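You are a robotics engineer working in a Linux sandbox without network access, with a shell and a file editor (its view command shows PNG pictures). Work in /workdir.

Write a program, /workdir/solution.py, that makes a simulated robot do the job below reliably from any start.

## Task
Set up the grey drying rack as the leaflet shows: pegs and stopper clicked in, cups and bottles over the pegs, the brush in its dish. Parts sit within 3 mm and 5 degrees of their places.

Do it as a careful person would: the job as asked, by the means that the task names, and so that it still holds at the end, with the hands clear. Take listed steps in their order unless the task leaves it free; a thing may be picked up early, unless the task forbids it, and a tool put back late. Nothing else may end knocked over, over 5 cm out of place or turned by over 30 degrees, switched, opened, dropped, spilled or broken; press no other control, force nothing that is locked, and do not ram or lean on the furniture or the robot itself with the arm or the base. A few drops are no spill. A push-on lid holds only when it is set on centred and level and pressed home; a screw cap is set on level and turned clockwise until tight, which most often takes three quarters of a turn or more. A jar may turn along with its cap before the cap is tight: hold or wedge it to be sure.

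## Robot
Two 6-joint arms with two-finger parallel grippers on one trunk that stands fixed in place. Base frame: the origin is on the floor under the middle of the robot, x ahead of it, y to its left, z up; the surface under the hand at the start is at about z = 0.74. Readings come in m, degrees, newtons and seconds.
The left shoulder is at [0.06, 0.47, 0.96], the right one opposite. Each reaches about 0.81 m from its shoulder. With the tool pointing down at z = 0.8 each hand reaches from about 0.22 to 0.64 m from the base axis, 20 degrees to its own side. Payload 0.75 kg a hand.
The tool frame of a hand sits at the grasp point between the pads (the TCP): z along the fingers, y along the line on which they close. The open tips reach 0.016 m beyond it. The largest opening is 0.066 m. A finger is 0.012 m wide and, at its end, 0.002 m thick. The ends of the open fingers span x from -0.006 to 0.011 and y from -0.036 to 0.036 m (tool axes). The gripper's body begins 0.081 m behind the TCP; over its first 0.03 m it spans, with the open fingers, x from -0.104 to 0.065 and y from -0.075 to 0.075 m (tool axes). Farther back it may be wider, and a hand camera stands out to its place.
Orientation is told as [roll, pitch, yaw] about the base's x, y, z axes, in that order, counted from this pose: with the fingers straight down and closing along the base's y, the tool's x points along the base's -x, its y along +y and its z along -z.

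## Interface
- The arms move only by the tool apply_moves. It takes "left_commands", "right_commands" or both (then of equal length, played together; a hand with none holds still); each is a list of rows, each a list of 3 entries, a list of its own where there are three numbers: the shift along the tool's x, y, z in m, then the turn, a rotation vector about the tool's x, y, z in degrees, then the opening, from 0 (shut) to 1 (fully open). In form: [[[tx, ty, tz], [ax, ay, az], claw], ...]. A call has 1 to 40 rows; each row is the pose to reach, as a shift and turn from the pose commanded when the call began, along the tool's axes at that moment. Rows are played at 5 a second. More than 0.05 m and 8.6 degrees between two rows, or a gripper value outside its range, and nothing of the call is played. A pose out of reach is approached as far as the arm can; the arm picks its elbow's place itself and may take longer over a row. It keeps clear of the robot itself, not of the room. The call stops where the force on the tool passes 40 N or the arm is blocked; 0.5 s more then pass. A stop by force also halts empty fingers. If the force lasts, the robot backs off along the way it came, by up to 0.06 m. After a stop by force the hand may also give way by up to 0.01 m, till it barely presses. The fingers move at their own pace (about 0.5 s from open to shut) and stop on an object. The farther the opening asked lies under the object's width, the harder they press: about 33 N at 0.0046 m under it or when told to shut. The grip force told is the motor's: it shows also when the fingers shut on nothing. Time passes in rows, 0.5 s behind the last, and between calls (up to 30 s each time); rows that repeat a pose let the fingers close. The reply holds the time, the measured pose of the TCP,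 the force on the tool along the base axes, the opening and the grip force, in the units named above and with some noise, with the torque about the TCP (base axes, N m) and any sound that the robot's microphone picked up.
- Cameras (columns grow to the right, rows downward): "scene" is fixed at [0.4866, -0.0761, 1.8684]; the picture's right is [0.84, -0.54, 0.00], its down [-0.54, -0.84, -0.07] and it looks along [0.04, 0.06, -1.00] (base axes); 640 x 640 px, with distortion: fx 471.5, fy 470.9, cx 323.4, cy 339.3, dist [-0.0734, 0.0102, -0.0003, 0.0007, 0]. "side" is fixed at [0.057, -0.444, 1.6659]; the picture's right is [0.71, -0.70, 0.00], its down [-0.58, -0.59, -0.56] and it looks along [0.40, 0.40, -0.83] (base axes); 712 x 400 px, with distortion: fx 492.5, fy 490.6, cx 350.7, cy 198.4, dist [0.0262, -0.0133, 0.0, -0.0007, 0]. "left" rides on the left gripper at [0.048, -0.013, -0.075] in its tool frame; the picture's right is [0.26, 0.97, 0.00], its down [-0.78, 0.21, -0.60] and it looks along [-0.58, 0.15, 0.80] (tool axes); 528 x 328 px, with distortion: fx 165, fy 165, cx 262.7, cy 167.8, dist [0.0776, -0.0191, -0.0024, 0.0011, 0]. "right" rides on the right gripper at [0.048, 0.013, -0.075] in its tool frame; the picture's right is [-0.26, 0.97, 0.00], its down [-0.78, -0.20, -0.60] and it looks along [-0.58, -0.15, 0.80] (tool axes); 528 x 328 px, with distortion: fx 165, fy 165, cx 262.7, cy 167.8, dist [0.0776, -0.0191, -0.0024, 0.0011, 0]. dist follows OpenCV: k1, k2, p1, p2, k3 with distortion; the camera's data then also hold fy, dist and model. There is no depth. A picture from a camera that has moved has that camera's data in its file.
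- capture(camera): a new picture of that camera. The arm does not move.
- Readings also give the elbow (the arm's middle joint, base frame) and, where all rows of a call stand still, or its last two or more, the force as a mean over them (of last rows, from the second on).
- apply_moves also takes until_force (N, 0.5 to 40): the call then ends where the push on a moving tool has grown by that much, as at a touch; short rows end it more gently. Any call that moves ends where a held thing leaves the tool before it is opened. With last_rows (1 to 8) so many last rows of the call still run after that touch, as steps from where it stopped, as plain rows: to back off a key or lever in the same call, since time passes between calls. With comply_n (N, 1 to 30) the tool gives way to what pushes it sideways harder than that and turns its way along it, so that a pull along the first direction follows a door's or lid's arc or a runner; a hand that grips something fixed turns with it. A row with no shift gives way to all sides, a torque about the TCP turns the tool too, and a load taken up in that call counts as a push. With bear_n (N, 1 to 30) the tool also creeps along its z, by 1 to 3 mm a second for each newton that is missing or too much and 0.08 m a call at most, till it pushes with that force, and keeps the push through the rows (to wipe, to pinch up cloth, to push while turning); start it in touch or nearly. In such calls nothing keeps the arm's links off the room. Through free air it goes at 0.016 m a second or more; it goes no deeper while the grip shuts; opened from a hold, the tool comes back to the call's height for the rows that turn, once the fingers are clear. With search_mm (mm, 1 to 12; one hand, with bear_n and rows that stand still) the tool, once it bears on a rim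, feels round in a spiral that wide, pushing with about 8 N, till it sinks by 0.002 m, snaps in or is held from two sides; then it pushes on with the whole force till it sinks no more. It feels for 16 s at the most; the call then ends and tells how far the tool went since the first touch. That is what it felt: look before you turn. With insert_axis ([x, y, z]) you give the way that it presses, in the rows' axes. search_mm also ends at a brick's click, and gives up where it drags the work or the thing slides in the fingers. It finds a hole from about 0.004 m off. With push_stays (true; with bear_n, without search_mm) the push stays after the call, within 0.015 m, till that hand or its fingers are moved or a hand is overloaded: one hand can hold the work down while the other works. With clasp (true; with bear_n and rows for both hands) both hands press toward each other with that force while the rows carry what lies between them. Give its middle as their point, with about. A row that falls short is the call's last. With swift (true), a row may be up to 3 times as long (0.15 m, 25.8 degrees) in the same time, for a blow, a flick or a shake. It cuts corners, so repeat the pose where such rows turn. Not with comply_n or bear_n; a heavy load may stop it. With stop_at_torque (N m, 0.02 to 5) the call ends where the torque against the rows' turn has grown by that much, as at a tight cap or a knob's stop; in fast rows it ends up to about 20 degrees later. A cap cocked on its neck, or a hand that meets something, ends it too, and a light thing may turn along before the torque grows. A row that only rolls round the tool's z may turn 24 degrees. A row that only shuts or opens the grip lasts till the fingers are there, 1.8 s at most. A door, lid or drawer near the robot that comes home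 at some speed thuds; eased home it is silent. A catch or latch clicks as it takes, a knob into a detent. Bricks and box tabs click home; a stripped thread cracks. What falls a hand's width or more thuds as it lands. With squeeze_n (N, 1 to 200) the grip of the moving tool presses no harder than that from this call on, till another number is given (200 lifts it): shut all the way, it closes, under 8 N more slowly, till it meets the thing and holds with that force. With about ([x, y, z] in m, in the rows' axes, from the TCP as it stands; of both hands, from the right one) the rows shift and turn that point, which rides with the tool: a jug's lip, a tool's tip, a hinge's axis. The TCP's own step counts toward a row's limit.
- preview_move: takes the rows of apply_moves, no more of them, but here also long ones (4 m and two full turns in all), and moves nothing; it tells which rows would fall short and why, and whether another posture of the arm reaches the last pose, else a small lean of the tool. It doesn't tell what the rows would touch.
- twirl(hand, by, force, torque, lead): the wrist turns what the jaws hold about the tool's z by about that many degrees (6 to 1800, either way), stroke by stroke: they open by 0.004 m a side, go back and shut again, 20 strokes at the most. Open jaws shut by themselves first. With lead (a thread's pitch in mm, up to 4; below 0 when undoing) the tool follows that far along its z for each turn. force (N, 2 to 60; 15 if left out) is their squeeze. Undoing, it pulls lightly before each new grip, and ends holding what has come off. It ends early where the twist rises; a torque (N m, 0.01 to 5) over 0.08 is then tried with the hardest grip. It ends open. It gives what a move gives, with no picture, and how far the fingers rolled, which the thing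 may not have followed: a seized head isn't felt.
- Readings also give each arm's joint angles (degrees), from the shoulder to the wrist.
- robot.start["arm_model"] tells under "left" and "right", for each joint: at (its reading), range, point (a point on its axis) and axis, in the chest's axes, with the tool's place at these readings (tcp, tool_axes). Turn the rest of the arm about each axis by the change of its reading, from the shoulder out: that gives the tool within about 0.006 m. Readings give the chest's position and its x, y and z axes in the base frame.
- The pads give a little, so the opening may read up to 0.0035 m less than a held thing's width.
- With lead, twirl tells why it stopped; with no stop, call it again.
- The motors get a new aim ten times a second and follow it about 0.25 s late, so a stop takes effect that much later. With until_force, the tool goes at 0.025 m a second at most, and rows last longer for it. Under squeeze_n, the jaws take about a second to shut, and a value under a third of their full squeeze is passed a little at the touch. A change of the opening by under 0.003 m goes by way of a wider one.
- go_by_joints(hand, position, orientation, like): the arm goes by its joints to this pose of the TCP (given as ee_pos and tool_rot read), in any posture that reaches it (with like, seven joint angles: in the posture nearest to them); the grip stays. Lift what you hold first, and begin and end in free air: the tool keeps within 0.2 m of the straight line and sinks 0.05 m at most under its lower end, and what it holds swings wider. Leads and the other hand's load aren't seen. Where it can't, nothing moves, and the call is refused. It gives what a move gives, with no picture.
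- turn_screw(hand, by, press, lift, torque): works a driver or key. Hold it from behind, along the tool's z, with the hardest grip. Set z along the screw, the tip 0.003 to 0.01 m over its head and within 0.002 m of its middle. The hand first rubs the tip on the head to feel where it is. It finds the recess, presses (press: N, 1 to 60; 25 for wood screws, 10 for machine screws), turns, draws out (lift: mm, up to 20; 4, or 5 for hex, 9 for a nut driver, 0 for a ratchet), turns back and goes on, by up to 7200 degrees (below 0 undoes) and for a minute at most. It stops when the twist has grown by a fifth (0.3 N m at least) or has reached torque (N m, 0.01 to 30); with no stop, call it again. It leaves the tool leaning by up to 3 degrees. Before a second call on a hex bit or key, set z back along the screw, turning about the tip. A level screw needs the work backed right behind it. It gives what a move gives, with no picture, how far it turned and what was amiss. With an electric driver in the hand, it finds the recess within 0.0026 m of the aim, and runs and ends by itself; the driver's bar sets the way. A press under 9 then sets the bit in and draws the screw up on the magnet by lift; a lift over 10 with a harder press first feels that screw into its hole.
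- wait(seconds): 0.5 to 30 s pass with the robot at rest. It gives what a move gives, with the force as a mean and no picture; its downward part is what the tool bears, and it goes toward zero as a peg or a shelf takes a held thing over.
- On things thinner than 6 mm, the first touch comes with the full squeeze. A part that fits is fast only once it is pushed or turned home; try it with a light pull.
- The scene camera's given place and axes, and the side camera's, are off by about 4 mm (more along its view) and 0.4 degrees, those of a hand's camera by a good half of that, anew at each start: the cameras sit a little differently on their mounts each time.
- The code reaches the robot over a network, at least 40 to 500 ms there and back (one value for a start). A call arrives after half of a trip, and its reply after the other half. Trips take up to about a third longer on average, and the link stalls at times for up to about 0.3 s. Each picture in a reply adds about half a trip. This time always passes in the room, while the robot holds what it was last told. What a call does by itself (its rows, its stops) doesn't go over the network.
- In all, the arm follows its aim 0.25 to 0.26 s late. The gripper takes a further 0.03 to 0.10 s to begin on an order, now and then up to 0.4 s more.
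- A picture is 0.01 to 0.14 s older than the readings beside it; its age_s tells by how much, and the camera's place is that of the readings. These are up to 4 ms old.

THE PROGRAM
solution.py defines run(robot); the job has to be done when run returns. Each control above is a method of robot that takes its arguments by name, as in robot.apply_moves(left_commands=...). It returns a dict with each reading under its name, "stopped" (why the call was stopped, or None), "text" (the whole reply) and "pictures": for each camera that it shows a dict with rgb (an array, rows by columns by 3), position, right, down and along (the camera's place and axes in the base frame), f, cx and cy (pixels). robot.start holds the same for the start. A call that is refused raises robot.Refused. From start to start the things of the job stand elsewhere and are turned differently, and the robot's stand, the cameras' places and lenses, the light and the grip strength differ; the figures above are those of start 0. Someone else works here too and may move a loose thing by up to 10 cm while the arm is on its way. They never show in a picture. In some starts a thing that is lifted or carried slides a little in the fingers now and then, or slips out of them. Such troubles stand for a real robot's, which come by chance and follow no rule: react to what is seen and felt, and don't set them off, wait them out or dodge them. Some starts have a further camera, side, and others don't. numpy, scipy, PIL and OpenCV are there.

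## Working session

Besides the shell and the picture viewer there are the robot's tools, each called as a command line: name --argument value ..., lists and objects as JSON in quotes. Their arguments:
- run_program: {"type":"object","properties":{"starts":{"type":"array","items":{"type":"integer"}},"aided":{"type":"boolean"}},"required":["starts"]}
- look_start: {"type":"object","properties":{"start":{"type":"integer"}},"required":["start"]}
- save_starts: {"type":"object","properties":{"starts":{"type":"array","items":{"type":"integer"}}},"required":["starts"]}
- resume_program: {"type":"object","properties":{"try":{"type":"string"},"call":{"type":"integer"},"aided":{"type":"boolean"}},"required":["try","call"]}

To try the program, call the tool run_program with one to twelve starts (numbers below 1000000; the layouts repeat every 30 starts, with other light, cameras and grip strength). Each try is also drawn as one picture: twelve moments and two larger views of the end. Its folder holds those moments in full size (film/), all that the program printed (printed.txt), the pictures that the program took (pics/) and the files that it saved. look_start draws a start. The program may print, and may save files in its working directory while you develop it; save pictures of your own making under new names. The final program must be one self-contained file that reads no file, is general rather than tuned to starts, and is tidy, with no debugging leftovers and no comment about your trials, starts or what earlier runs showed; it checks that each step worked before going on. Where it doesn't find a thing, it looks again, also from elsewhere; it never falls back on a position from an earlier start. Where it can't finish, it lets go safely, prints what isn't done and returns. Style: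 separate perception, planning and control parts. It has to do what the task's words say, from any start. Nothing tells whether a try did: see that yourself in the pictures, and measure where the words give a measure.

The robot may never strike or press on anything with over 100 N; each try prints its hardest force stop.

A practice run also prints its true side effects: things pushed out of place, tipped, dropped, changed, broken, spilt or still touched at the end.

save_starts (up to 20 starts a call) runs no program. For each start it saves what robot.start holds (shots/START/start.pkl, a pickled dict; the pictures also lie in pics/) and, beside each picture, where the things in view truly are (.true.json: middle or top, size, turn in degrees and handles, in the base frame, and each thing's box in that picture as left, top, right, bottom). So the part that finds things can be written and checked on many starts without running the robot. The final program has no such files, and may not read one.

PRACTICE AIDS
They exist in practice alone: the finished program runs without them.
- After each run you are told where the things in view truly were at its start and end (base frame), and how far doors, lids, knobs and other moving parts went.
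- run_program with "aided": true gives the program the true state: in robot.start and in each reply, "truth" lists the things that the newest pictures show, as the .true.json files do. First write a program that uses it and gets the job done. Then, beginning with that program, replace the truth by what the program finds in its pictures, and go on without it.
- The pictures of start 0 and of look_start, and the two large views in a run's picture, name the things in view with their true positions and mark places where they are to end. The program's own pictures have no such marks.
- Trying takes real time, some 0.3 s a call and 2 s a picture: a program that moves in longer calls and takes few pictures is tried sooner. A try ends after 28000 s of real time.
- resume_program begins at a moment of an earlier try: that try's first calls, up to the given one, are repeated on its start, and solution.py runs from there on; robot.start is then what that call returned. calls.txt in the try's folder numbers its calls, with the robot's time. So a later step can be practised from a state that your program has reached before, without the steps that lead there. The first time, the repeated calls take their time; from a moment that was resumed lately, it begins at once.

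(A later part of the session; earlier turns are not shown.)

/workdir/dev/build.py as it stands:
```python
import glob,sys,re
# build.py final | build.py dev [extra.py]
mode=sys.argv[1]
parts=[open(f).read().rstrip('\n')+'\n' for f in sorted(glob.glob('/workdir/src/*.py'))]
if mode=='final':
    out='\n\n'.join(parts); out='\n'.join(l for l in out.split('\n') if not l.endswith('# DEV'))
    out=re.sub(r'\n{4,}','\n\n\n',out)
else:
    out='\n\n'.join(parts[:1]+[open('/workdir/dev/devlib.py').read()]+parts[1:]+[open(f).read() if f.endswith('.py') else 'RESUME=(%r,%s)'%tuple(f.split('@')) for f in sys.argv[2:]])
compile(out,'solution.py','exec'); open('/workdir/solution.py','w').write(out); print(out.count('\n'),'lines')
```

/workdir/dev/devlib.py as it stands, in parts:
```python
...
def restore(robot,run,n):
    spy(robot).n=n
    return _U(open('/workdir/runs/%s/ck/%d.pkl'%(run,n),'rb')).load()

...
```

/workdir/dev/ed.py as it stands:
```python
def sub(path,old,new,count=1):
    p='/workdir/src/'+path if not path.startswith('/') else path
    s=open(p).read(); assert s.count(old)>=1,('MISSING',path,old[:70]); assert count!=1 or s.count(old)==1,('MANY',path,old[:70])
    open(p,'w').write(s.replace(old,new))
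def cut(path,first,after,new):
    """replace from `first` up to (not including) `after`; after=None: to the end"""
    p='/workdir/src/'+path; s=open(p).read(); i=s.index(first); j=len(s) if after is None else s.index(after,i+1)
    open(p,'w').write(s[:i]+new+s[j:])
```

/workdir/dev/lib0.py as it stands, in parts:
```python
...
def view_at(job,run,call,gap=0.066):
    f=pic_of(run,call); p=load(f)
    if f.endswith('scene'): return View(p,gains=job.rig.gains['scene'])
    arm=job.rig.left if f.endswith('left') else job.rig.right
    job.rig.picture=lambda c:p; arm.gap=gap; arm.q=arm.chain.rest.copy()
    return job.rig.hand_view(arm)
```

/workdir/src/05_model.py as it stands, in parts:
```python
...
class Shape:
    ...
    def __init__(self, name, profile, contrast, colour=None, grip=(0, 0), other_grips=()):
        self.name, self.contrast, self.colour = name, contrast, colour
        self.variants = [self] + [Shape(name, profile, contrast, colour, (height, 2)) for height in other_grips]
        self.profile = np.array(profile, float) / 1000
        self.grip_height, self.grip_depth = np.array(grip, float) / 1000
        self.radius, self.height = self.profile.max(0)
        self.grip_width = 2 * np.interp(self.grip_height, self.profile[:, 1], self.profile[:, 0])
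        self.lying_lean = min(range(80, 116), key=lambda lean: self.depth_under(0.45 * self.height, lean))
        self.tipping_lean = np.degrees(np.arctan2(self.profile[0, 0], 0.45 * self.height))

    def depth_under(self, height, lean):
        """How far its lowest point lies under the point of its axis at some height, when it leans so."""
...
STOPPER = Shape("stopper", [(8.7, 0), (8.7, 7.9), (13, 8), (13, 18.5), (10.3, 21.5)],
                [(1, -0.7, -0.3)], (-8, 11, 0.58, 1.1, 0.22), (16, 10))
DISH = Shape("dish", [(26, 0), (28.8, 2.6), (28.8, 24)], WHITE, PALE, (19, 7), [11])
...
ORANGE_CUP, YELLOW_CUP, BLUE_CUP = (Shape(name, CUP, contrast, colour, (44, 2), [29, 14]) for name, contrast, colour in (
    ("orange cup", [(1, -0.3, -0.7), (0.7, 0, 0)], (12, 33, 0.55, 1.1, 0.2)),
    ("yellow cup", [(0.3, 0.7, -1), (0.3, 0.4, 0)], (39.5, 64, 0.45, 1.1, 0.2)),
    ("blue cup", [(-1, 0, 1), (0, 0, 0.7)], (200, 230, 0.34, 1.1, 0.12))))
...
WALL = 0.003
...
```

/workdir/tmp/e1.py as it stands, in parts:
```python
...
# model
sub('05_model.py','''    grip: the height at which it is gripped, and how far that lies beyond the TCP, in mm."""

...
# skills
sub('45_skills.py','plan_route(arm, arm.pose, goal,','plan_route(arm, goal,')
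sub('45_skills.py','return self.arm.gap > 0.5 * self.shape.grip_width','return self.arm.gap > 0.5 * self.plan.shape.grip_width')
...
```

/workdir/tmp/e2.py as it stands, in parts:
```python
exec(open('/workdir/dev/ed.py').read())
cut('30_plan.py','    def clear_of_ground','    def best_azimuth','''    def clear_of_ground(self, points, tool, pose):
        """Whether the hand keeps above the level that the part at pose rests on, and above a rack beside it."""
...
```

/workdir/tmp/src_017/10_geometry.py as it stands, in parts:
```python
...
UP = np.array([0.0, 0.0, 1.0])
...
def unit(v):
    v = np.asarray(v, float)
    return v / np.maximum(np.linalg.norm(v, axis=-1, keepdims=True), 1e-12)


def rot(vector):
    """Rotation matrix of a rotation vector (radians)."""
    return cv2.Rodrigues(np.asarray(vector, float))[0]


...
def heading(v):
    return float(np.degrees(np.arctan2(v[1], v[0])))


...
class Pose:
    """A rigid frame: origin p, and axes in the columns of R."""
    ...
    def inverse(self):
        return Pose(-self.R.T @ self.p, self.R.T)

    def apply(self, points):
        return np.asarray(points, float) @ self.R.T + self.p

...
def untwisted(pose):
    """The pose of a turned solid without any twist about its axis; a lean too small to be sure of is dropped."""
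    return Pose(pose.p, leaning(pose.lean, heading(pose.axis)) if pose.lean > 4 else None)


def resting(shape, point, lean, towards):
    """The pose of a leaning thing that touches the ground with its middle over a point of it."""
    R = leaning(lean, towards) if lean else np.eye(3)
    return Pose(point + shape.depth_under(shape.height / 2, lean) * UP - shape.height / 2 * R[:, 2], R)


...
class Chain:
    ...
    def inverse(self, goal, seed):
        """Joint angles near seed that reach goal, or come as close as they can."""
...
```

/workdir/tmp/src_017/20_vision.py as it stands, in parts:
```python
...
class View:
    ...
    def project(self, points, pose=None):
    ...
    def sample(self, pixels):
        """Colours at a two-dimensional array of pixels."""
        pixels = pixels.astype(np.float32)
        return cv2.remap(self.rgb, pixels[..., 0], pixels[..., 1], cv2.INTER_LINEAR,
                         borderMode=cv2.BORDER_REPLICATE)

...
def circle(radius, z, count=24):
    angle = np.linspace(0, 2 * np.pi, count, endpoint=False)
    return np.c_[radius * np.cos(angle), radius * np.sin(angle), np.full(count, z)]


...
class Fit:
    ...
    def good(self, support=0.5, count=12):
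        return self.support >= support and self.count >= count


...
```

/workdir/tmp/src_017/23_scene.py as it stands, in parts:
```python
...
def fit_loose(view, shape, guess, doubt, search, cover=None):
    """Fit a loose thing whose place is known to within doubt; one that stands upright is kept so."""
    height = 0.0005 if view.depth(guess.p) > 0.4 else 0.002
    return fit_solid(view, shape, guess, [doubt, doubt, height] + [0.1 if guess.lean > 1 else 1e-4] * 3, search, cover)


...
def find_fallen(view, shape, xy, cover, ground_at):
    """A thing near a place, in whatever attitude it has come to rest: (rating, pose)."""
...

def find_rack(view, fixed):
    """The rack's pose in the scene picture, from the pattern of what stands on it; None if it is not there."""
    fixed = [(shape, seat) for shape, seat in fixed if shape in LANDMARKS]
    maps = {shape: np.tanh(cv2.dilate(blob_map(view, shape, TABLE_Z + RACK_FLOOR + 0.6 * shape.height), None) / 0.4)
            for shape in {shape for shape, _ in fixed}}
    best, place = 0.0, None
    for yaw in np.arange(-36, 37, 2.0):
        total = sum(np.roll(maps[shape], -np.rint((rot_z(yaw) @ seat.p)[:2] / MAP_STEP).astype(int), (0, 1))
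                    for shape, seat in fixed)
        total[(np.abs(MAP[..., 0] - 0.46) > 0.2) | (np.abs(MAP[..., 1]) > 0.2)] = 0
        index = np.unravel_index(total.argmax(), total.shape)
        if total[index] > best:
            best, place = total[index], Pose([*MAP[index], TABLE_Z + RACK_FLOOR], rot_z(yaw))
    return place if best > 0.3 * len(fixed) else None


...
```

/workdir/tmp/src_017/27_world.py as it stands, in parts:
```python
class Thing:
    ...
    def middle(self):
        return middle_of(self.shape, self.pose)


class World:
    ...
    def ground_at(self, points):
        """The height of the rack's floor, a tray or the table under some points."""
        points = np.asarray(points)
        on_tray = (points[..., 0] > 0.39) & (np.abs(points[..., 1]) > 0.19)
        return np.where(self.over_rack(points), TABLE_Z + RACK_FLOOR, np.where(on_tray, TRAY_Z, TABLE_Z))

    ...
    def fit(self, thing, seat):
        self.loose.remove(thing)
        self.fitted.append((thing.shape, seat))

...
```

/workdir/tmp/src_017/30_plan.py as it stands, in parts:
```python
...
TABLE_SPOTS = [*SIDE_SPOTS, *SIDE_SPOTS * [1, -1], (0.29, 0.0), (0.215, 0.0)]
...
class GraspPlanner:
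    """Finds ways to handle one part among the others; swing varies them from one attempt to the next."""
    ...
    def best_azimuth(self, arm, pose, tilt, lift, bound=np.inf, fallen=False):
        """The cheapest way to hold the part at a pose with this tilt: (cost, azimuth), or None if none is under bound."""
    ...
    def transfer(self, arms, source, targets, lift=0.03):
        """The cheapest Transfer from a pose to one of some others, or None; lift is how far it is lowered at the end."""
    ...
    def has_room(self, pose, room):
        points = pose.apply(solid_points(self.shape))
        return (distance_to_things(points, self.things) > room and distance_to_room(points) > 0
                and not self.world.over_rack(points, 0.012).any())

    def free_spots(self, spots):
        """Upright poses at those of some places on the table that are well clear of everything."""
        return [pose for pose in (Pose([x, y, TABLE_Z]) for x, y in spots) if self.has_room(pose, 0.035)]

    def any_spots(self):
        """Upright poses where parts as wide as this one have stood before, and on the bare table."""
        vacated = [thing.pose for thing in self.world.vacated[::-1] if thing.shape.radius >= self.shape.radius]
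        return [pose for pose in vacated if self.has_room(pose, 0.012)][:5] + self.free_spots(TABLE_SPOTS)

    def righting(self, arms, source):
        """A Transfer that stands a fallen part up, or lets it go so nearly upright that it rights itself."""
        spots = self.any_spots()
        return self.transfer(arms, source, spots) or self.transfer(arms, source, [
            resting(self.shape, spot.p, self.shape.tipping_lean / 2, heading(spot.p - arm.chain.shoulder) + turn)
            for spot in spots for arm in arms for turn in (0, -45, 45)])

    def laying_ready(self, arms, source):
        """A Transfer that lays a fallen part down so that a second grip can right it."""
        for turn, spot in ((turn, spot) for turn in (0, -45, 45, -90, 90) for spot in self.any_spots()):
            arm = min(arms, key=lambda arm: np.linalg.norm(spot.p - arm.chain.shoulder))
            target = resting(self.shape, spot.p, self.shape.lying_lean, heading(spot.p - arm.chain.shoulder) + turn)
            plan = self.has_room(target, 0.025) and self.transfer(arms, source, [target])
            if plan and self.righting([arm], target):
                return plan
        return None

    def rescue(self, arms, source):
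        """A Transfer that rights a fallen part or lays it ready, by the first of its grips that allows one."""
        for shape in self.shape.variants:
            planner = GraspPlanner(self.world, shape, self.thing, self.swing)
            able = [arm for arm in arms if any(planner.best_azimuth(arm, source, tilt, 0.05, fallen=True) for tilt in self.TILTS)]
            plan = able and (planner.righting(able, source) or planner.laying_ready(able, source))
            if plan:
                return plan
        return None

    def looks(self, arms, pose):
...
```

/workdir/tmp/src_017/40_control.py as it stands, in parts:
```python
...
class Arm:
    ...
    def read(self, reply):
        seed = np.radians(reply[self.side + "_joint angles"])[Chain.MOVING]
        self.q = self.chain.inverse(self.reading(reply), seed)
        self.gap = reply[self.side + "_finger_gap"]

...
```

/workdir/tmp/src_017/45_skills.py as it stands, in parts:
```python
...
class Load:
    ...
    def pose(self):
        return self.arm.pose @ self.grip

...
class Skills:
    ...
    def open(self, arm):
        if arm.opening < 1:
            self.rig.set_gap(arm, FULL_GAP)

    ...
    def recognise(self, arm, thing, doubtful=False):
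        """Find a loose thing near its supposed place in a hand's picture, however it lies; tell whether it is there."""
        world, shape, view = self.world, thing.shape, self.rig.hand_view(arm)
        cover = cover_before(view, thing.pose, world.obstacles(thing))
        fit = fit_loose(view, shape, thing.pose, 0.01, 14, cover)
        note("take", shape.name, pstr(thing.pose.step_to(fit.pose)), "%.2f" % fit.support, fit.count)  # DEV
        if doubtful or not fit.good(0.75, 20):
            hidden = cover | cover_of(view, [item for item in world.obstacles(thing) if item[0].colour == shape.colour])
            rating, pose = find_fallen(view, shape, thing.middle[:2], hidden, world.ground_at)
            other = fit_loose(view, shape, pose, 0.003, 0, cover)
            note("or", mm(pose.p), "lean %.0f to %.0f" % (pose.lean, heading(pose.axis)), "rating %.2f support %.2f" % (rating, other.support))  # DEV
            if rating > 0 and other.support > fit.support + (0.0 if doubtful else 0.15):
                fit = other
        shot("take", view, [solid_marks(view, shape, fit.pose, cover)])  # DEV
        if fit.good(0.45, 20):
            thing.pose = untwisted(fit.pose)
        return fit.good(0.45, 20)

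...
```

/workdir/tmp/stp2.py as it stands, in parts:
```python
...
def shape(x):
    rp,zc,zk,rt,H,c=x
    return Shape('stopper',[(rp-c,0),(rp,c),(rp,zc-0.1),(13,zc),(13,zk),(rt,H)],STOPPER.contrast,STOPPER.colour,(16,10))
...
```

View /workdir/tmp/v.png

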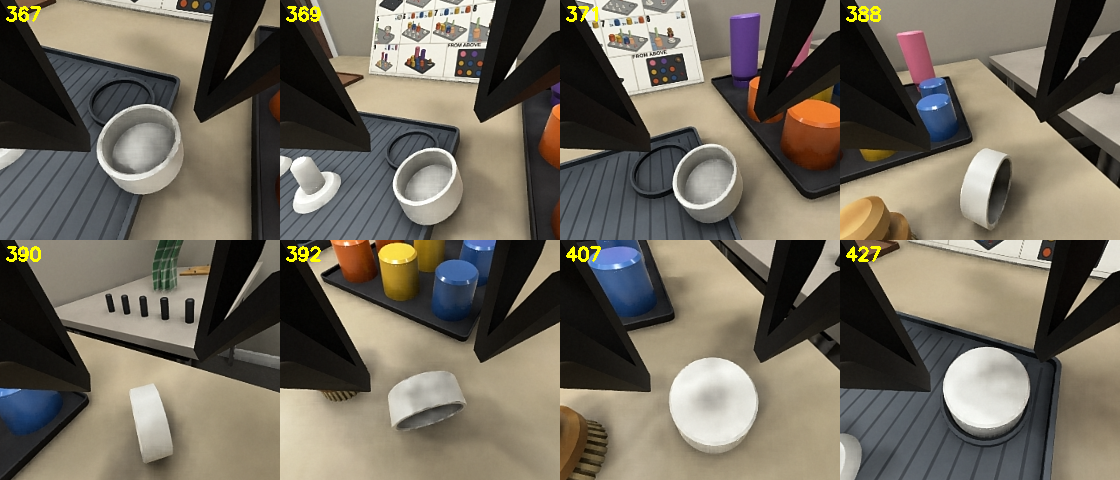

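```bash
cd /workdir; python - <<'EOF'
exec(open('dev/ed.py').read())
sub('23_scene.py','''def find_rack(view, fixed):''','''def right_way_round(view, shape, pose):
    """The dish's outline is the same from either end: turn it over if the picture shows its mouth at the other."""
    eye = pose.inverse().apply(view.pose.p)
    end = shape.height * (eye[2] > 0)
    if shape is not DISH or abs(unit(eye - end * UP)[2]) < 0.3:
        return pose
    rim, within = (view.sample(view.project(pose.apply(circle(shape.radius - inset, end)))[None])[0].sum(1)
                   for inset in (0.6 * WALL, 2.5 * WALL))
    note("mouth", np.median(within / rim), eye[2] > 0, unit(eye - end * UP)[2])  # DEV
    if (np.median(within / rim) < 0.88) == (eye[2] > 0):
        return pose
    return pose @ Pose(shape.height * UP, rot([np.pi, 0, 0]))


def find_rack(view, fixed):''')
sub('45_skills.py','''            thing.pose = untwisted(fit.pose)
        return fit.good(0.45, 20)''','''            thing.pose = untwisted(right_way_round(view, shape, fit.pose))
        return fit.good(0.45, 20)''')
EOF
cat > tmp/b8.py <<'EOF'
exec(open('/workdir/tmp/cases.py').read())
out=[]
def note(*a):
    if a[0]=='mouth': out.append(a[1:])
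num=lambda s:[float(x) for x in s.split()]
for f in sorted(glob.glob('runs/01[37]_*/log.txt')):
    run=f.split('/')[1]; L=open(f).read().split('\n'); ck=None; res=[]
    for i,l in enumerate(L):
        m=re.search(r'CHECKPOINT (\d+)',l)
        if m: ck=int(m.group(1))
        m=re.search(r'(PLAN|CARRY) dish \[([^\]]*)\]',l)
        if m and ck and ' take dish' in L[i+1]:
            call=int(L[i+1].split()[0]); job=restore(run,ck); w=job.world; view=view_at(job,run,call)
            p=np.array(num(m.group(2)))/1000
            if m.group(1)=='PLAN': pose=fit_loose(view,DISH,Pose(p),0.01,14).pose
            else: pose=find_fallen(view,DISH,p[:2],np.zeros_like(view.blind),w.ground_at)[1]
            out.clear(); new=right_way_round(view,DISH,pose)
            res.append('%d:%s%s'%(call,'%.2f'%out[0][0] if out else '-', ' lean %.0f->%.0f'%(pose.lean,new.lean) if new.lean>1 or pose.lean>1 else ''))
    print(run,res)
EOF
python tmp/b8.py
```

```text
013_start14 ['47:0.57', '63:0.56']
013_start15 ['47:0.55', '63:0.97 lean 0->180', '69:0.65', '380:0.62']
013_start16 ['47:0.51', '66:0.47', '380:0.57']
013_start17 ['47:0.55', '62:0.53']
013_start18 ['47:0.59', '64:0.51', '436:0.61']
013_start19 ['47:0.59', '62:0.52', '401:0.59']
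013_start20 ['47:0.54', '62:0.46', '348:0.53', '368:0.55']
013_start21 ['47:0.57', '62:0.56', '364:0.53']
013_start22 ['47:0.55', '62:0.62', '427:0.63']
013_start23 ['47:0.62', '63:0.56']
013_start24 ['47:0.52', '65:0.50', '364:0.56']
013_start25 ['47:0.55', '61:1.01 lean 0->180', '63:0.49']
017_start26 ['47:0.62', '63:0.56', '346:0.62']
017_start27 ['47:0.58', '61:0.47', '358:0.53']
017_start28 ['47:0.66', '61:0.64', '409:0.64']
017_start29 ['47:0.59', '62:0.50']
017_start30 ['47:0.57', '62:0.47', '345:0.54', '367:0.59', '373:0.60', '392:- lean 89->89', '407:0.99 lean 0->180']
017_start31 ['47:0.55', '63:0.50', '394:0.58']
017_start32 ['47:0.63', '63:0.56', '399:0.65']
017_start33 ['47:0.55', '62:0.47', '364:0.54']
017_start34 ['47:0.58', '62:0.47', '426:0.55']
017_start35 ['47:0.55', '60:0.56', '77:0.47', '457:0.51']
017_start36 ['47:0.62', '60:1.00 lean 0->180', '66:0.60', '387:0.58']
017_start37 ['47:0.60', '62:0.55', '377:0.61']
```

```bash
cd /workdir; sed -i 's|np.median(within / rim) < 0.88|np.median(within / rim) < 0.82|' src/23_scene.py; grep -nE "FAULT|TROUBLE|CARRY|CHECKPOINT .* step [89]| or " runs/017_start29/log.txt | tail -14 | cut -c1-220; cat tmp/pl2.py; cat tmp/faults2.py
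```

```text
246: 417  650.8 or [561.7 165.7 761. ] lean 176 to -31 rating 1.00 support 1.00
248: 419  654.6 or [560.1 166.  738.7] lean 0 to 0 rating 0.85 support 0.88
250: 421  657.9 or [561.3 165.5 760.6] lean 177 to -26 rating 1.04 support 1.00
251: 421  657.9 TROUBLE there is no way to move the stopper
255: 427  670.3 or [560.5 165.6 761.3] lean 178 to -36 rating 0.93 support 0.98
257: 429  672.3 or [560.3 164.8 760.5] lean 178 to -25 rating 0.96 support 0.94
259: 431  675.6 or [558.3 166.1 760.7] lean 178 to -58 rating 0.99 support 0.96
260: 431  675.6 TROUBLE there is no way to move the stopper
264: 437  691.0 or [562.7 166.8 761.3] lean 178 to 13 rating 0.75 support 1.00
266: 439  694.0 or [561.  166.2 738. ] lean 0 to 0 rating 0.87 support 0.90
268: 441  697.3 or [560.2 165.8 738.3] lean 0 to 0 rating 0.85 support 0.81
269: 441  697.3 TROUBLE there is no way to move the stopper
273: 447  710.3 or [569.6 175.4 752.8] lean 86 to -156 rating 0.40 support 0.65
275: 450  714.2 TROUBLE the stopper is not where it was
exec(open('/workdir/dev/lib0.py').read())
import time,sys,os
def force(a): return ''
def fault(*a): pass
note=lambda *a:None
rng=np.random.default_rng(int(sys.argv[1]))
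RUN='013_start16'; import re
cks={int(m.group(2)):int(m.group(1)) for m in reversed(list(re.finditer(r'CHECKPOINT (\d+) step (\d+)',open('/workdir/runs/%s/log.txt'%RUN).read())))}
def faked(job):
    rig,sk=job.rig,job.skills; job.stat=dict(rows=0,q4=9,q3=0,lim=9,held=0)
    def play(aims):
        for arm,own in rig.spaced(aims).items():
            a=np.array(own); s=job.stat; s['rows']+=len(a); s['q4']=min(s['q4'],a[:,4].min()); s['q3']=max(s['q3'],np.abs(a[:,3]).max()); s['lim']=min(s['lim'],(a-arm.chain.limits[:,0]).min(),(arm.chain.limits[:,1]-a).min())
            arm.aim=own[-1]; arm.q=own[-1]-arm.sag; arm.gap=max(arm.opening*FULL_GAP,s['held'])
    rig.play=play; sk.recognise=lambda *a,**k:True; sk.follow=lambda *a:0; sk.sight_load=lambda:None
    take=sk.take
    def tk(thing,plan):
        job.stat['held']=plan.shape.grip_width; print('   ',plan.arm.side,'h%.0f'%(plan.shape.grip_height*1000),plan.tilt,int(plan.take_azimuth),int(plan.put_azimuth),mm(plan.target.p),'lean',round(plan.target.lean),'cost',round(plan.cost,1)); return take(thing,plan)
    sk.take=tk
for n,shape in ((3,SHORT_PEG),(7,TALL_PEG),(8,STOPPER),(9,DISH),(12,ORANGE_CUP),(16,BRUSH),(18,PURPLE_BOTTLE)):
    for k in range(int(sys.argv[2])):
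        job=restore(RUN,cks[n]); w=job.world; faked(job)
        thing=w.loose_of(shape)[0]; w.vacated.append(Thing(shape,thing.pose))
        src=thing.pose.p; seat=w.steps_left()[0][1]; dst=w.place_of(seat).p
        for _ in range(200):
            xy=src+(dst-src)*rng.uniform(0,1)+rng.normal(0,0.04,3); xy[2]=w.ground_at(xy)
            pose=resting(shape,xy,180 if shape is DISH else shape.lying_lean,rng.uniform(0,360)).raised(-0.003)
            if distance_to_things(pose.apply(solid_points(shape)),w.obstacles(thing))>0.002 and (w.over_rack(xy) or not w.over_rack(pose.apply(solid_points(shape))).any()): break
        thing.pose=untwisted(pose); t=time.time()
        print(shape.name,mm(xy),'to %.0f'%heading(pose.axis),'gap %.0f'%(1000*distance_to_things(pose.apply(solid_points(shape)),w.obstacles(thing))),'rack' if w.over_rack(xy) else '')
        try:
            job.pick([thing],[w.place_of(seat)],WAY_IN[shape][0]+HOVER,job.rig.arms); job.skills.lift_clear(); job.skills.travel(job.skills.load.arm,job.skills.load.tool_for(w.place_of(seat)).raised(0.05)); r='ok'
        except Trouble as e: r='FAIL %s'%e
        s=job.stat; print('    ->',r,'rows',s['rows'],'min q4 %.0f max q3 %.0f lim %.0f'%tuple(np.degrees([s['q4'],s['q3'],s['lim']])),'%.0fs'%(time.time()-t),flush=True)
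FAULTS.update({28:[('short peg',1,'tumble'),('yellow cup',0,'tumble')],
29:[('tall peg',1,'mid'),('stopper',0,'mid'),('blue cup',1,'over')],
30:[('dish',0,'mid'),('brush',0,'tumble')],
31:[('pink bottle',0,'tumble'),('short peg',3,'mid')],
32:[('short peg',0,'tumble'),('dish',0,'over'),('yellow cup',1,'mid'),('pink bottle',0,'over')],
33:[('dish',0,'tumble'),('orange cup',0,'mid'),('brush',0,'over')],
34:[('tall peg',0,'over'),('stopper',0,'over'),('purple bottle',0,'mid')],
35:[('short peg',5,'mid'),('tall peg',1,'tumble'),('blue cup',0,'tumble'),('pink bottle',0,'mid')]})
```

```bash
cd /workdir; python - <<'EOF'
exec(open('dev/ed.py').read())
sub('30_plan.py','''    def rescue(self, arms, source):
        """A Transfer that rights a fallen part or lays it ready, by the first of its grips that allows one."""
        for shape in self.shape.variants:
            planner = GraspPlanner(self.world, shape, self.thing, self.swing)
            able = [arm for arm in arms if any(planner.best_azimuth(arm, source, tilt, 0.05, fallen=True) for tilt in self.TILTS)]
            plan = able and (planner.righting(able, source) or planner.laying_ready(able, source))
            if plan:
                return plan
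        return None
''','''    def bringing_near(self, arms, source):
        """A Transfer that sets a part that is upside down where an arm can turn it over."""
        for spot in self.free_spots(TABLE_SPOTS) if source.lean > 150 else ():
            arm = min(arms, key=lambda arm: np.linalg.norm(spot.p - arm.chain.shoulder))
            target = resting(self.shape, spot.p, 180, heading(spot.p - arm.chain.shoulder))
            plan = self.transfer(arms, source, [target])
            if plan and self.laying_ready([arm], target):
                return plan
        return None

    def rescue(self, arms, source):
        """A Transfer that rights a fallen part or brings that nearer, by the first of its grips that allows one."""
        for shape in self.shape.variants:
            planner = GraspPlanner(self.world, shape, self.thing, self.swing)
            able = [arm for arm in arms if any(planner.best_azimuth(arm, source, tilt, 0.05, fallen=True) for tilt in self.TILTS)]
            for way in (planner.righting, planner.laying_ready, planner.bringing_near) if able else ():
                plan = way(able, source)
                if plan:
                    return plan
        return None
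''')
EOF
sed -e 's/^for n,shape in .*/for n,shape in ((8,STOPPER),(9,DISH),(12,ORANGE_CUP)):/' -e 's/180 if shape is DISH else shape.lying_lean/180/' -e 's/\.raised(-0.003)/.raised(-0.001)/' tmp/pl2.py > tmp/pl3.py; time python tmp/pl3.py 1 6 | cut -c1-150
```

```text
stopper [496.5 117.3 753.5] to 112 gap 5 rack
    -> FAIL there is no way to move the stopper rows 22 min q4 43 max q3 63 lim 30 0s
stopper [464.9 168.4 753.5] to 10 gap 16 rack
    -> FAIL there is no way to move the stopper rows 16 min q4 31 max q3 26 lim 44 5s
stopper [547.2  57.7 740. ] to -139 gap 56 
    -> FAIL there is no way to move the stopper rows 18 min q4 46 max q3 19 lim 17 3s
stopper [ 385.9 -104.6  753.5] to 22 gap 22 rack
    -> FAIL there is no way to move the stopper rows 45 min q4 24 max q3 27 lim 44 4s
stopper [432.4  -8.2 753.5] to 69 gap 20 rack
    -> FAIL there is no way to move the stopper rows 49 min q4 36 max q3 20 lim 31 4s
stopper [531.3 340.3 744. ] to 170 gap 1000 
    -> FAIL there is no way to move the stopper rows 23 min q4 27 max q3 28 lim 45 2s
dish [ 357.8 -228.7  740. ] to -59 gap 1000 
    right h19 145 30 15 [ 310.1 -301.6  768.8] lean 90 cost 14.9
    right h19 70 0 0 [ 310.9 -296.3  754.4] lean 34 cost 4.3
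    right h19 5 34 41 [ 471.2 -106.7  753.3] lean 0 cost 4.1
    -> ok rows 336 min q4 12 max q3 95 lim 21 5s
dish [ 338.2 -228.7  740. ] to -13 gap 1000 
    right h19 145 -30 15 [ 310.1 -301.6  768.8] lean 90 cost 9.9
    right h19 70 0 0 [ 310.9 -296.3  754.4] lean 34 cost 4.3
    right h19 5 34 41 [ 471.2 -106.7  753.3] lean 0 cost 4.1
    -> ok rows 293 min q4 12 max q3 95 lim 21 4s
dish [ 385.  -274.1  740. ] to -148 gap 31 
    right h19 145 60 15 [ 310.1 -301.6  768.8] lean 90 cost 14.1
    right h19 70 0 0 [ 310.9 -296.3  754.4] lean 34 cost 4.3
    right h19 5 34 41 [ 471.2 -106.7  753.3] lean 0 cost 4.1
    -> ok rows 335 min q4 12 max q3 95 lim 21 7s
dish [ 351.7 -299.1  740. ] to -41 gap 1000 
    right h19 145 -180 15 [ 310.1 -301.6  768.8] lean 90 cost 12.8
    right h19 70 0 0 [ 310.9 -296.3  754.4] lean 34 cost 4.3
    right h19 5 34 41 [ 471.2 -106.7  753.3] lean 0 cost 4.1
    -> ok rows 324 min q4 10 max q3 95 lim 21 6s
dish [ 349.2 -303.9  740. ] to 114 gap 1000 
    right h19 145 -15 15 [ 310.1 -301.6  768.8] lean 90 cost 11.9
    right h19 70 0 0 [ 310.9 -296.3  754.4] lean 34 cost 4.3
    right h19 5 34 41 [ 471.2 -106.7  753.3] lean 0 cost 4.1
    -> ok rows 312 min q4 10 max q3 95 lim 21 6s
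dish [ 289.  -218.2  740. ] to -99 gap 1000 
    right h19 145 -105 15 [ 310.1 -301.6  768.8] lean 90 cost 8.8
    right h19 70 0 0 [ 310.9 -296.3  754.4] lean 34 cost 4.3
    right h19 5 34 41 [ 471.2 -106.7  753.3] lean 0 cost 4.1
    -> ok rows 295 min q4 11 max q3 95 lim 21 5s
orange cup [ 458.8 -223.6  744. ] to 88 gap 54 
    right h44 145 -30 -15 [ 445.  -256.5  771.6] lean 93 cost 10.6
    right h44 80 0 -15 [ 461.1 -261.9  755.1] lean 24 cost 6.7
    right h44 20 27 52 [389.  -40.3 753.4] lean 0 cost 0.0
    -> ok rows 326 min q4 20 max q3 76 lim 24 5s
orange cup [ 423.  -201.9  744. ] to -109 gap 49 
    right h44 145 -135 -15 [ 445.  -256.5  771.6] lean 93 cost 9.1
    right h44 80 0 -15 [ 461.1 -261.9  755.1] lean 24 cost 6.7
    right h44 20 27 52 [389.  -40.3 753.4] lean 0 cost 0.0
    -> ok rows 327 min q4 20 max q3 76 lim -11 5s
orange cup [ 461.7 -265.2  744. ] to 164 gap 42 
    right h44 145 45 -15 [ 445.  -256.5  771.6] lean 93 cost 10.8
    right h44 80 0 -15 [ 461.1 -261.9  755.1] lean 24 cost 6.7
    right h44 20 27 52 [389.  -40.3 753.4] lean 0 cost 0.0
    -> ok rows 328 min q4 20 max q3 76 lim 27 6s
orange cup [ 484.2 -194.4  744. ] to 161 gap 31 
    right h44 145 60 -15 [ 445.  -256.5  771.6] lean 93 cost 13.6
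    right h44 80 0 -15 [ 461.1 -261.9  755.1] lean 24 cost 6.7
    right h44 20 27 52 [389.  -40.3 753.4] lean 0 cost 0.0
    -> ok rows 337 min q4 20 max q3 77 lim 10 6s
orange cup [ 401.3 -232.7  744. ] to 113 gap 1000 
    right h44 145 90 -15 [ 445.  -256.5  771.6] lean 93 cost 7.0
    right h44 80 0 -15 [ 461.1 -261.9  755.1] lean 24 cost 6.7
    right h44 20 27 52 [389.  -40.3 753.4] lean 0 cost 0.0
    -> ok rows 301 min q4 20 max q3 76 lim 13 5s
orange cup [ 421.8 -189.9  740. ] to -178 gap 39 
    right h44 145 -120 -15 [ 445.  -256.5  771.6] lean 93 cost 11.4
    right h44 80 0 -15 [ 461.1 -261.9  755.1] lean 24 cost 6.7
    right h44 20 27 52 [389.  -40.3 753.4] lean 0 cost 0.0
    -> ok rows 305 min q4 20 max q3 77 lim 27 4s
real	1m23.473s
user	1m22.470s
sys	0m0.077s
```

```bash
cd /workdir; python - <<'EOF'
exec(open('dev/ed.py').read())
sub('05_model.py','(-8, 11, 0.58, 1.1, 0.22), (16, 10))','(-8, 11, 0.58, 1.1, 0.22), (16, 10), [10])')
EOF
sed -i 's/^for n,shape in .*/for n,shape in ((8,STOPPER),):/' tmp/pl3.py; python tmp/pl3.py 1 10 | cut -c1-150
```

```text
stopper [496.5 117.3 753.5] to 112 gap 5 rack
    -> FAIL there is no way to move the stopper rows 22 min q4 43 max q3 63 lim 30 55s
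stopper [464.9 168.4 753.5] to 10 gap 16 rack
    -> FAIL there is no way to move the stopper rows 16 min q4 31 max q3 26 lim 44 51s
stopper [547.2  57.7 740. ] to -139 gap 56 
    -> FAIL there is no way to move the stopper rows 18 min q4 46 max q3 19 lim 17 46s
stopper [ 385.9 -104.6  753.5] to 22 gap 22 rack
    -> FAIL there is no way to move the stopper rows 45 min q4 24 max q3 27 lim 44 80s
stopper [432.4  -8.2 753.5] to 69 gap 20 rack
    -> FAIL there is no way to move the stopper rows 49 min q4 36 max q3 20 lim 31 83s
stopper [531.3 340.3 744. ] to 170 gap 1000 
    -> FAIL there is no way to move the stopper rows 23 min q4 27 max q3 28 lim 45 41s
stopper [526.9 225.3 744. ] to -59 gap 1000 
    -> FAIL there is no way to move the stopper rows 19 min q4 32 max q3 25 lim 39 41s
stopper [504.  220.2 744. ] to -13 gap 1000 
    -> FAIL there is no way to move the stopper rows 18 min q4 30 max q3 27 lim 42 41s
stopper [605.4 259.8 744. ] to -148 gap 1000 
    -> FAIL there is no way to move the stopper rows 23 min q4 39 max q3 22 lim 29 39s
stopper [624.7 316.4 744. ] to -41 gap 1000 
    -> FAIL there is no way to move the stopper rows 24 min q4 39 max q3 21 lim 29 35s
```

```bash
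cd /workdir; python - <<'EOF'
exec(open('dev/ed.py').read())
sub('05_model.py','''        self.tipping_lean = np.degrees(np.arctan2(self.profile[0, 0], 0.45 * self.height))
''','''        self.tipping_lean = np.degrees(np.arctan2(self.profile[0, 0], 0.45 * self.height))
        self.upending_lean = np.degrees(np.arctan2(self.profile[-1, 0], -0.55 * self.height))
''')
sub('30_plan.py','''        for turn, spot in ((turn, spot) for turn in (0, -45, 45, -90, 90) for spot in self.any_spots()):
            arm = min(arms, key=lambda arm: np.linalg.norm(spot.p - arm.chain.shoulder))
            target = resting(self.shape, spot.p, self.shape.lying_lean, heading(spot.p - arm.chain.shoulder) + turn)
            plan = self.has_room(target, 0.025) and self.transfer(arms, source, [target])
            if plan and self.righting([arm], target):
                return plan
''','''        shape = self.shape
        release = np.clip(source.lean, shape.lying_lean, (shape.lying_lean + shape.upending_lean) / 2)
        for turn, spot in ((turn, spot) for turn in (0, -45, 45, -90, 90) for spot in self.any_spots()):
            arm = min(arms, key=lambda arm: np.linalg.norm(spot.p - arm.chain.shoulder))
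            target, lying = (resting(shape, spot.p, lean, heading(spot.p - arm.chain.shoulder) + turn)
                             for lean in (release, shape.lying_lean))
            plan = self.has_room(lying, 0.025) and self.transfer(arms, source, [target])
            if plan and self.righting([arm], lying):
                return plan
''')
EOF
python - <<'EOF'
s=open('/workdir/tmp/pl3.py').read()
s=s.replace("    sk.take=tk\n","""    sk.take=tk
    put=sk.put_on_table
    def pt():
        t=put()
        if 60<t.pose.lean<150: t.pose=resting(t.shape,np.r_[t.middle[:2],job.world.ground_at(t.middle)],t.shape.lying_lean,heading(t.pose.axis))
        return t
    sk.put_on_table=pt
""").replace("((8,STOPPER),)","((8,STOPPER),(9,DISH),(12,ORANGE_CUP))").replace("range(int(sys.argv[2]))","range(8 if n==8 else 2)")
open('/workdir/tmp/pl3.py','w').write(s)
EOF
python tmp/pl3.py 1 10 | cut -c1-150
```

```text
stopper [496.5 117.3 753.5] to 112 gap 5 rack
    left h10 -145 135 60 [310.  290.  761.5] lean 180 cost 5.0
    left h16 150 -15 0 [515.5 275.4 762.4] lean 114 cost 4.3
    left h16 70 0 -15 [664.5 344.1 747.2] lean 21 cost 5.0
    left h16 25 -11 -64 [ 338.2 -122.4  755.1] lean 0 cost 0.3
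    -> ok rows 466 min q4 13 max q3 89 lim 11 21s
stopper [464.9 168.4 753.5] to 10 gap 16 rack
    left h16 150 -30 0 [515.5 275.4 762.4] lean 114 cost 8.2
    left h16 70 0 -15 [664.5 344.1 747.2] lean 21 cost 5.0
    left h16 25 -11 -64 [ 338.2 -122.4  755.1] lean 0 cost 0.3
    -> ok rows 362 min q4 23 max q3 89 lim 11 4s
stopper [547.2  57.7 740. ] to -139 gap 56 
    left h16 145 135 0 [515.5 275.4 762.4] lean 114 cost 16.7
    left h16 70 0 -15 [664.5 344.1 747.2] lean 21 cost 5.0
    left h16 25 -11 -64 [ 338.2 -122.4  755.1] lean 0 cost 0.3
    -> ok rows 381 min q4 23 max q3 89 lim 3 3s
stopper [ 385.9 -104.6  753.5] to 22 gap 22 rack
    left h10 -150 105 45 [310.  290.  761.5] lean 180 cost 3.1
    left h16 150 -15 0 [515.5 275.4 762.4] lean 114 cost 4.3
    left h16 70 0 -15 [664.5 344.1 747.2] lean 21 cost 5.0
    left h16 25 -11 -64 [ 338.2 -122.4  755.1] lean 0 cost 0.3
    -> ok rows 507 min q4 13 max q3 89 lim 9 28s
stopper [432.4  -8.2 753.5] to 69 gap 20 rack
    left h10 -150 105 45 [310.  290.  761.5] lean 180 cost 6.0
    left h16 150 0 0 [515.5 275.4 762.4] lean 114 cost 4.4
    left h16 70 0 -15 [664.5 344.1 747.2] lean 21 cost 5.0
    left h16 25 -11 -64 [ 338.2 -122.4  755.1] lean 0 cost 0.3
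    -> ok rows 509 min q4 13 max q3 89 lim 11 33s
stopper [531.3 340.3 744. ] to 170 gap 1000 
    left h16 150 -120 0 [515.5 275.4 762.4] lean 114 cost 6.0
    left h16 70 0 -15 [664.5 344.1 747.2] lean 21 cost 5.0
    left h16 25 -11 -64 [ 338.2 -122.4  755.1] lean 0 cost 0.3
    -> ok rows 342 min q4 23 max q3 89 lim 9 3s
stopper [526.9 225.3 744. ] to -59 gap 1000 
    left h16 150 -105 0 [515.5 275.4 762.4] lean 114 cost 7.5
    left h16 70 0 -15 [664.5 344.1 747.2] lean 21 cost 5.0
    left h16 25 -11 -64 [ 338.2 -122.4  755.1] lean 0 cost 0.3
    -> ok rows 364 min q4 23 max q3 89 lim 7 3s
stopper [504.  220.2 744. ] to -13 gap 1000 
    left h16 150 -60 0 [515.5 275.4 762.4] lean 114 cost 7.0
    left h16 70 0 -15 [664.5 344.1 747.2] lean 21 cost 5.0
    left h16 25 -11 -64 [ 338.2 -122.4  755.1] lean 0 cost 0.3
    -> ok rows 364 min q4 23 max q3 89 lim 11 3s
dish [ 385.  -274.1  740. ] to -148 gap 31 
    right h19 145 60 -30 [ 299.6 -384.6  773.3] lean 102 cost 17.6
    right h19 85 0 15 [ 310.9 -296.3  754.4] lean 34 cost 5.0
    right h19 5 34 41 [ 471.2 -106.7  753.3] lean 0 cost 4.1
    -> ok rows 347 min q4 12 max q3 79 lim 18 6s
dish [ 351.7 -299.1  740. ] to -41 gap 1000 
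    right h19 145 -180 -30 [ 299.6 -384.6  773.3] lean 102 cost 16.3
    right h19 85 0 15 [ 310.9 -296.3  754.4] lean 34 cost 5.0
    right h19 5 34 41 [ 471.2 -106.7  753.3] lean 0 cost 4.1
    -> ok rows 336 min q4 10 max q3 79 lim 19 5s
orange cup [ 493.8 -277.   744. ] to 114 gap 11 
    right h44 145 -30 -15 [ 442.8 -434.7  789.3] lean 119 cost 11.9
    right h44 75 0 0 [ 461.1 -261.9  755.1] lean 24 cost 4.4
    right h44 20 27 52 [389.  -40.3 753.4] lean 0 cost 0.0
    -> ok rows 339 min q4 12 max q3 85 lim 29 3s
orange cup [ 458.8 -223.6  744. ] to 88 gap 54 
    right h44 145 -30 -15 [ 442.8 -434.7  789.3] lean 119 cost 8.2
    right h44 75 0 0 [ 461.1 -261.9  755.1] lean 24 cost 4.4
    right h44 20 27 52 [389.  -40.3 753.4] lean 0 cost 0.0
    -> ok rows 308 min q4 12 max q3 85 lim 24 2s
```

```bash
cd /workdir; python dev/build.py dev && python dev/names.py; rm -rf tmp/src_018; cp -r src tmp/src_018
```

```text
2321 lines
unused persistent_id
unused persistent_load
unused record
unused restore
unused time
long lines [26, 27, 47, 68, 87, 89, 112, 113, 114, 118, 121, 1827, 1892, 2175, 2209]
```

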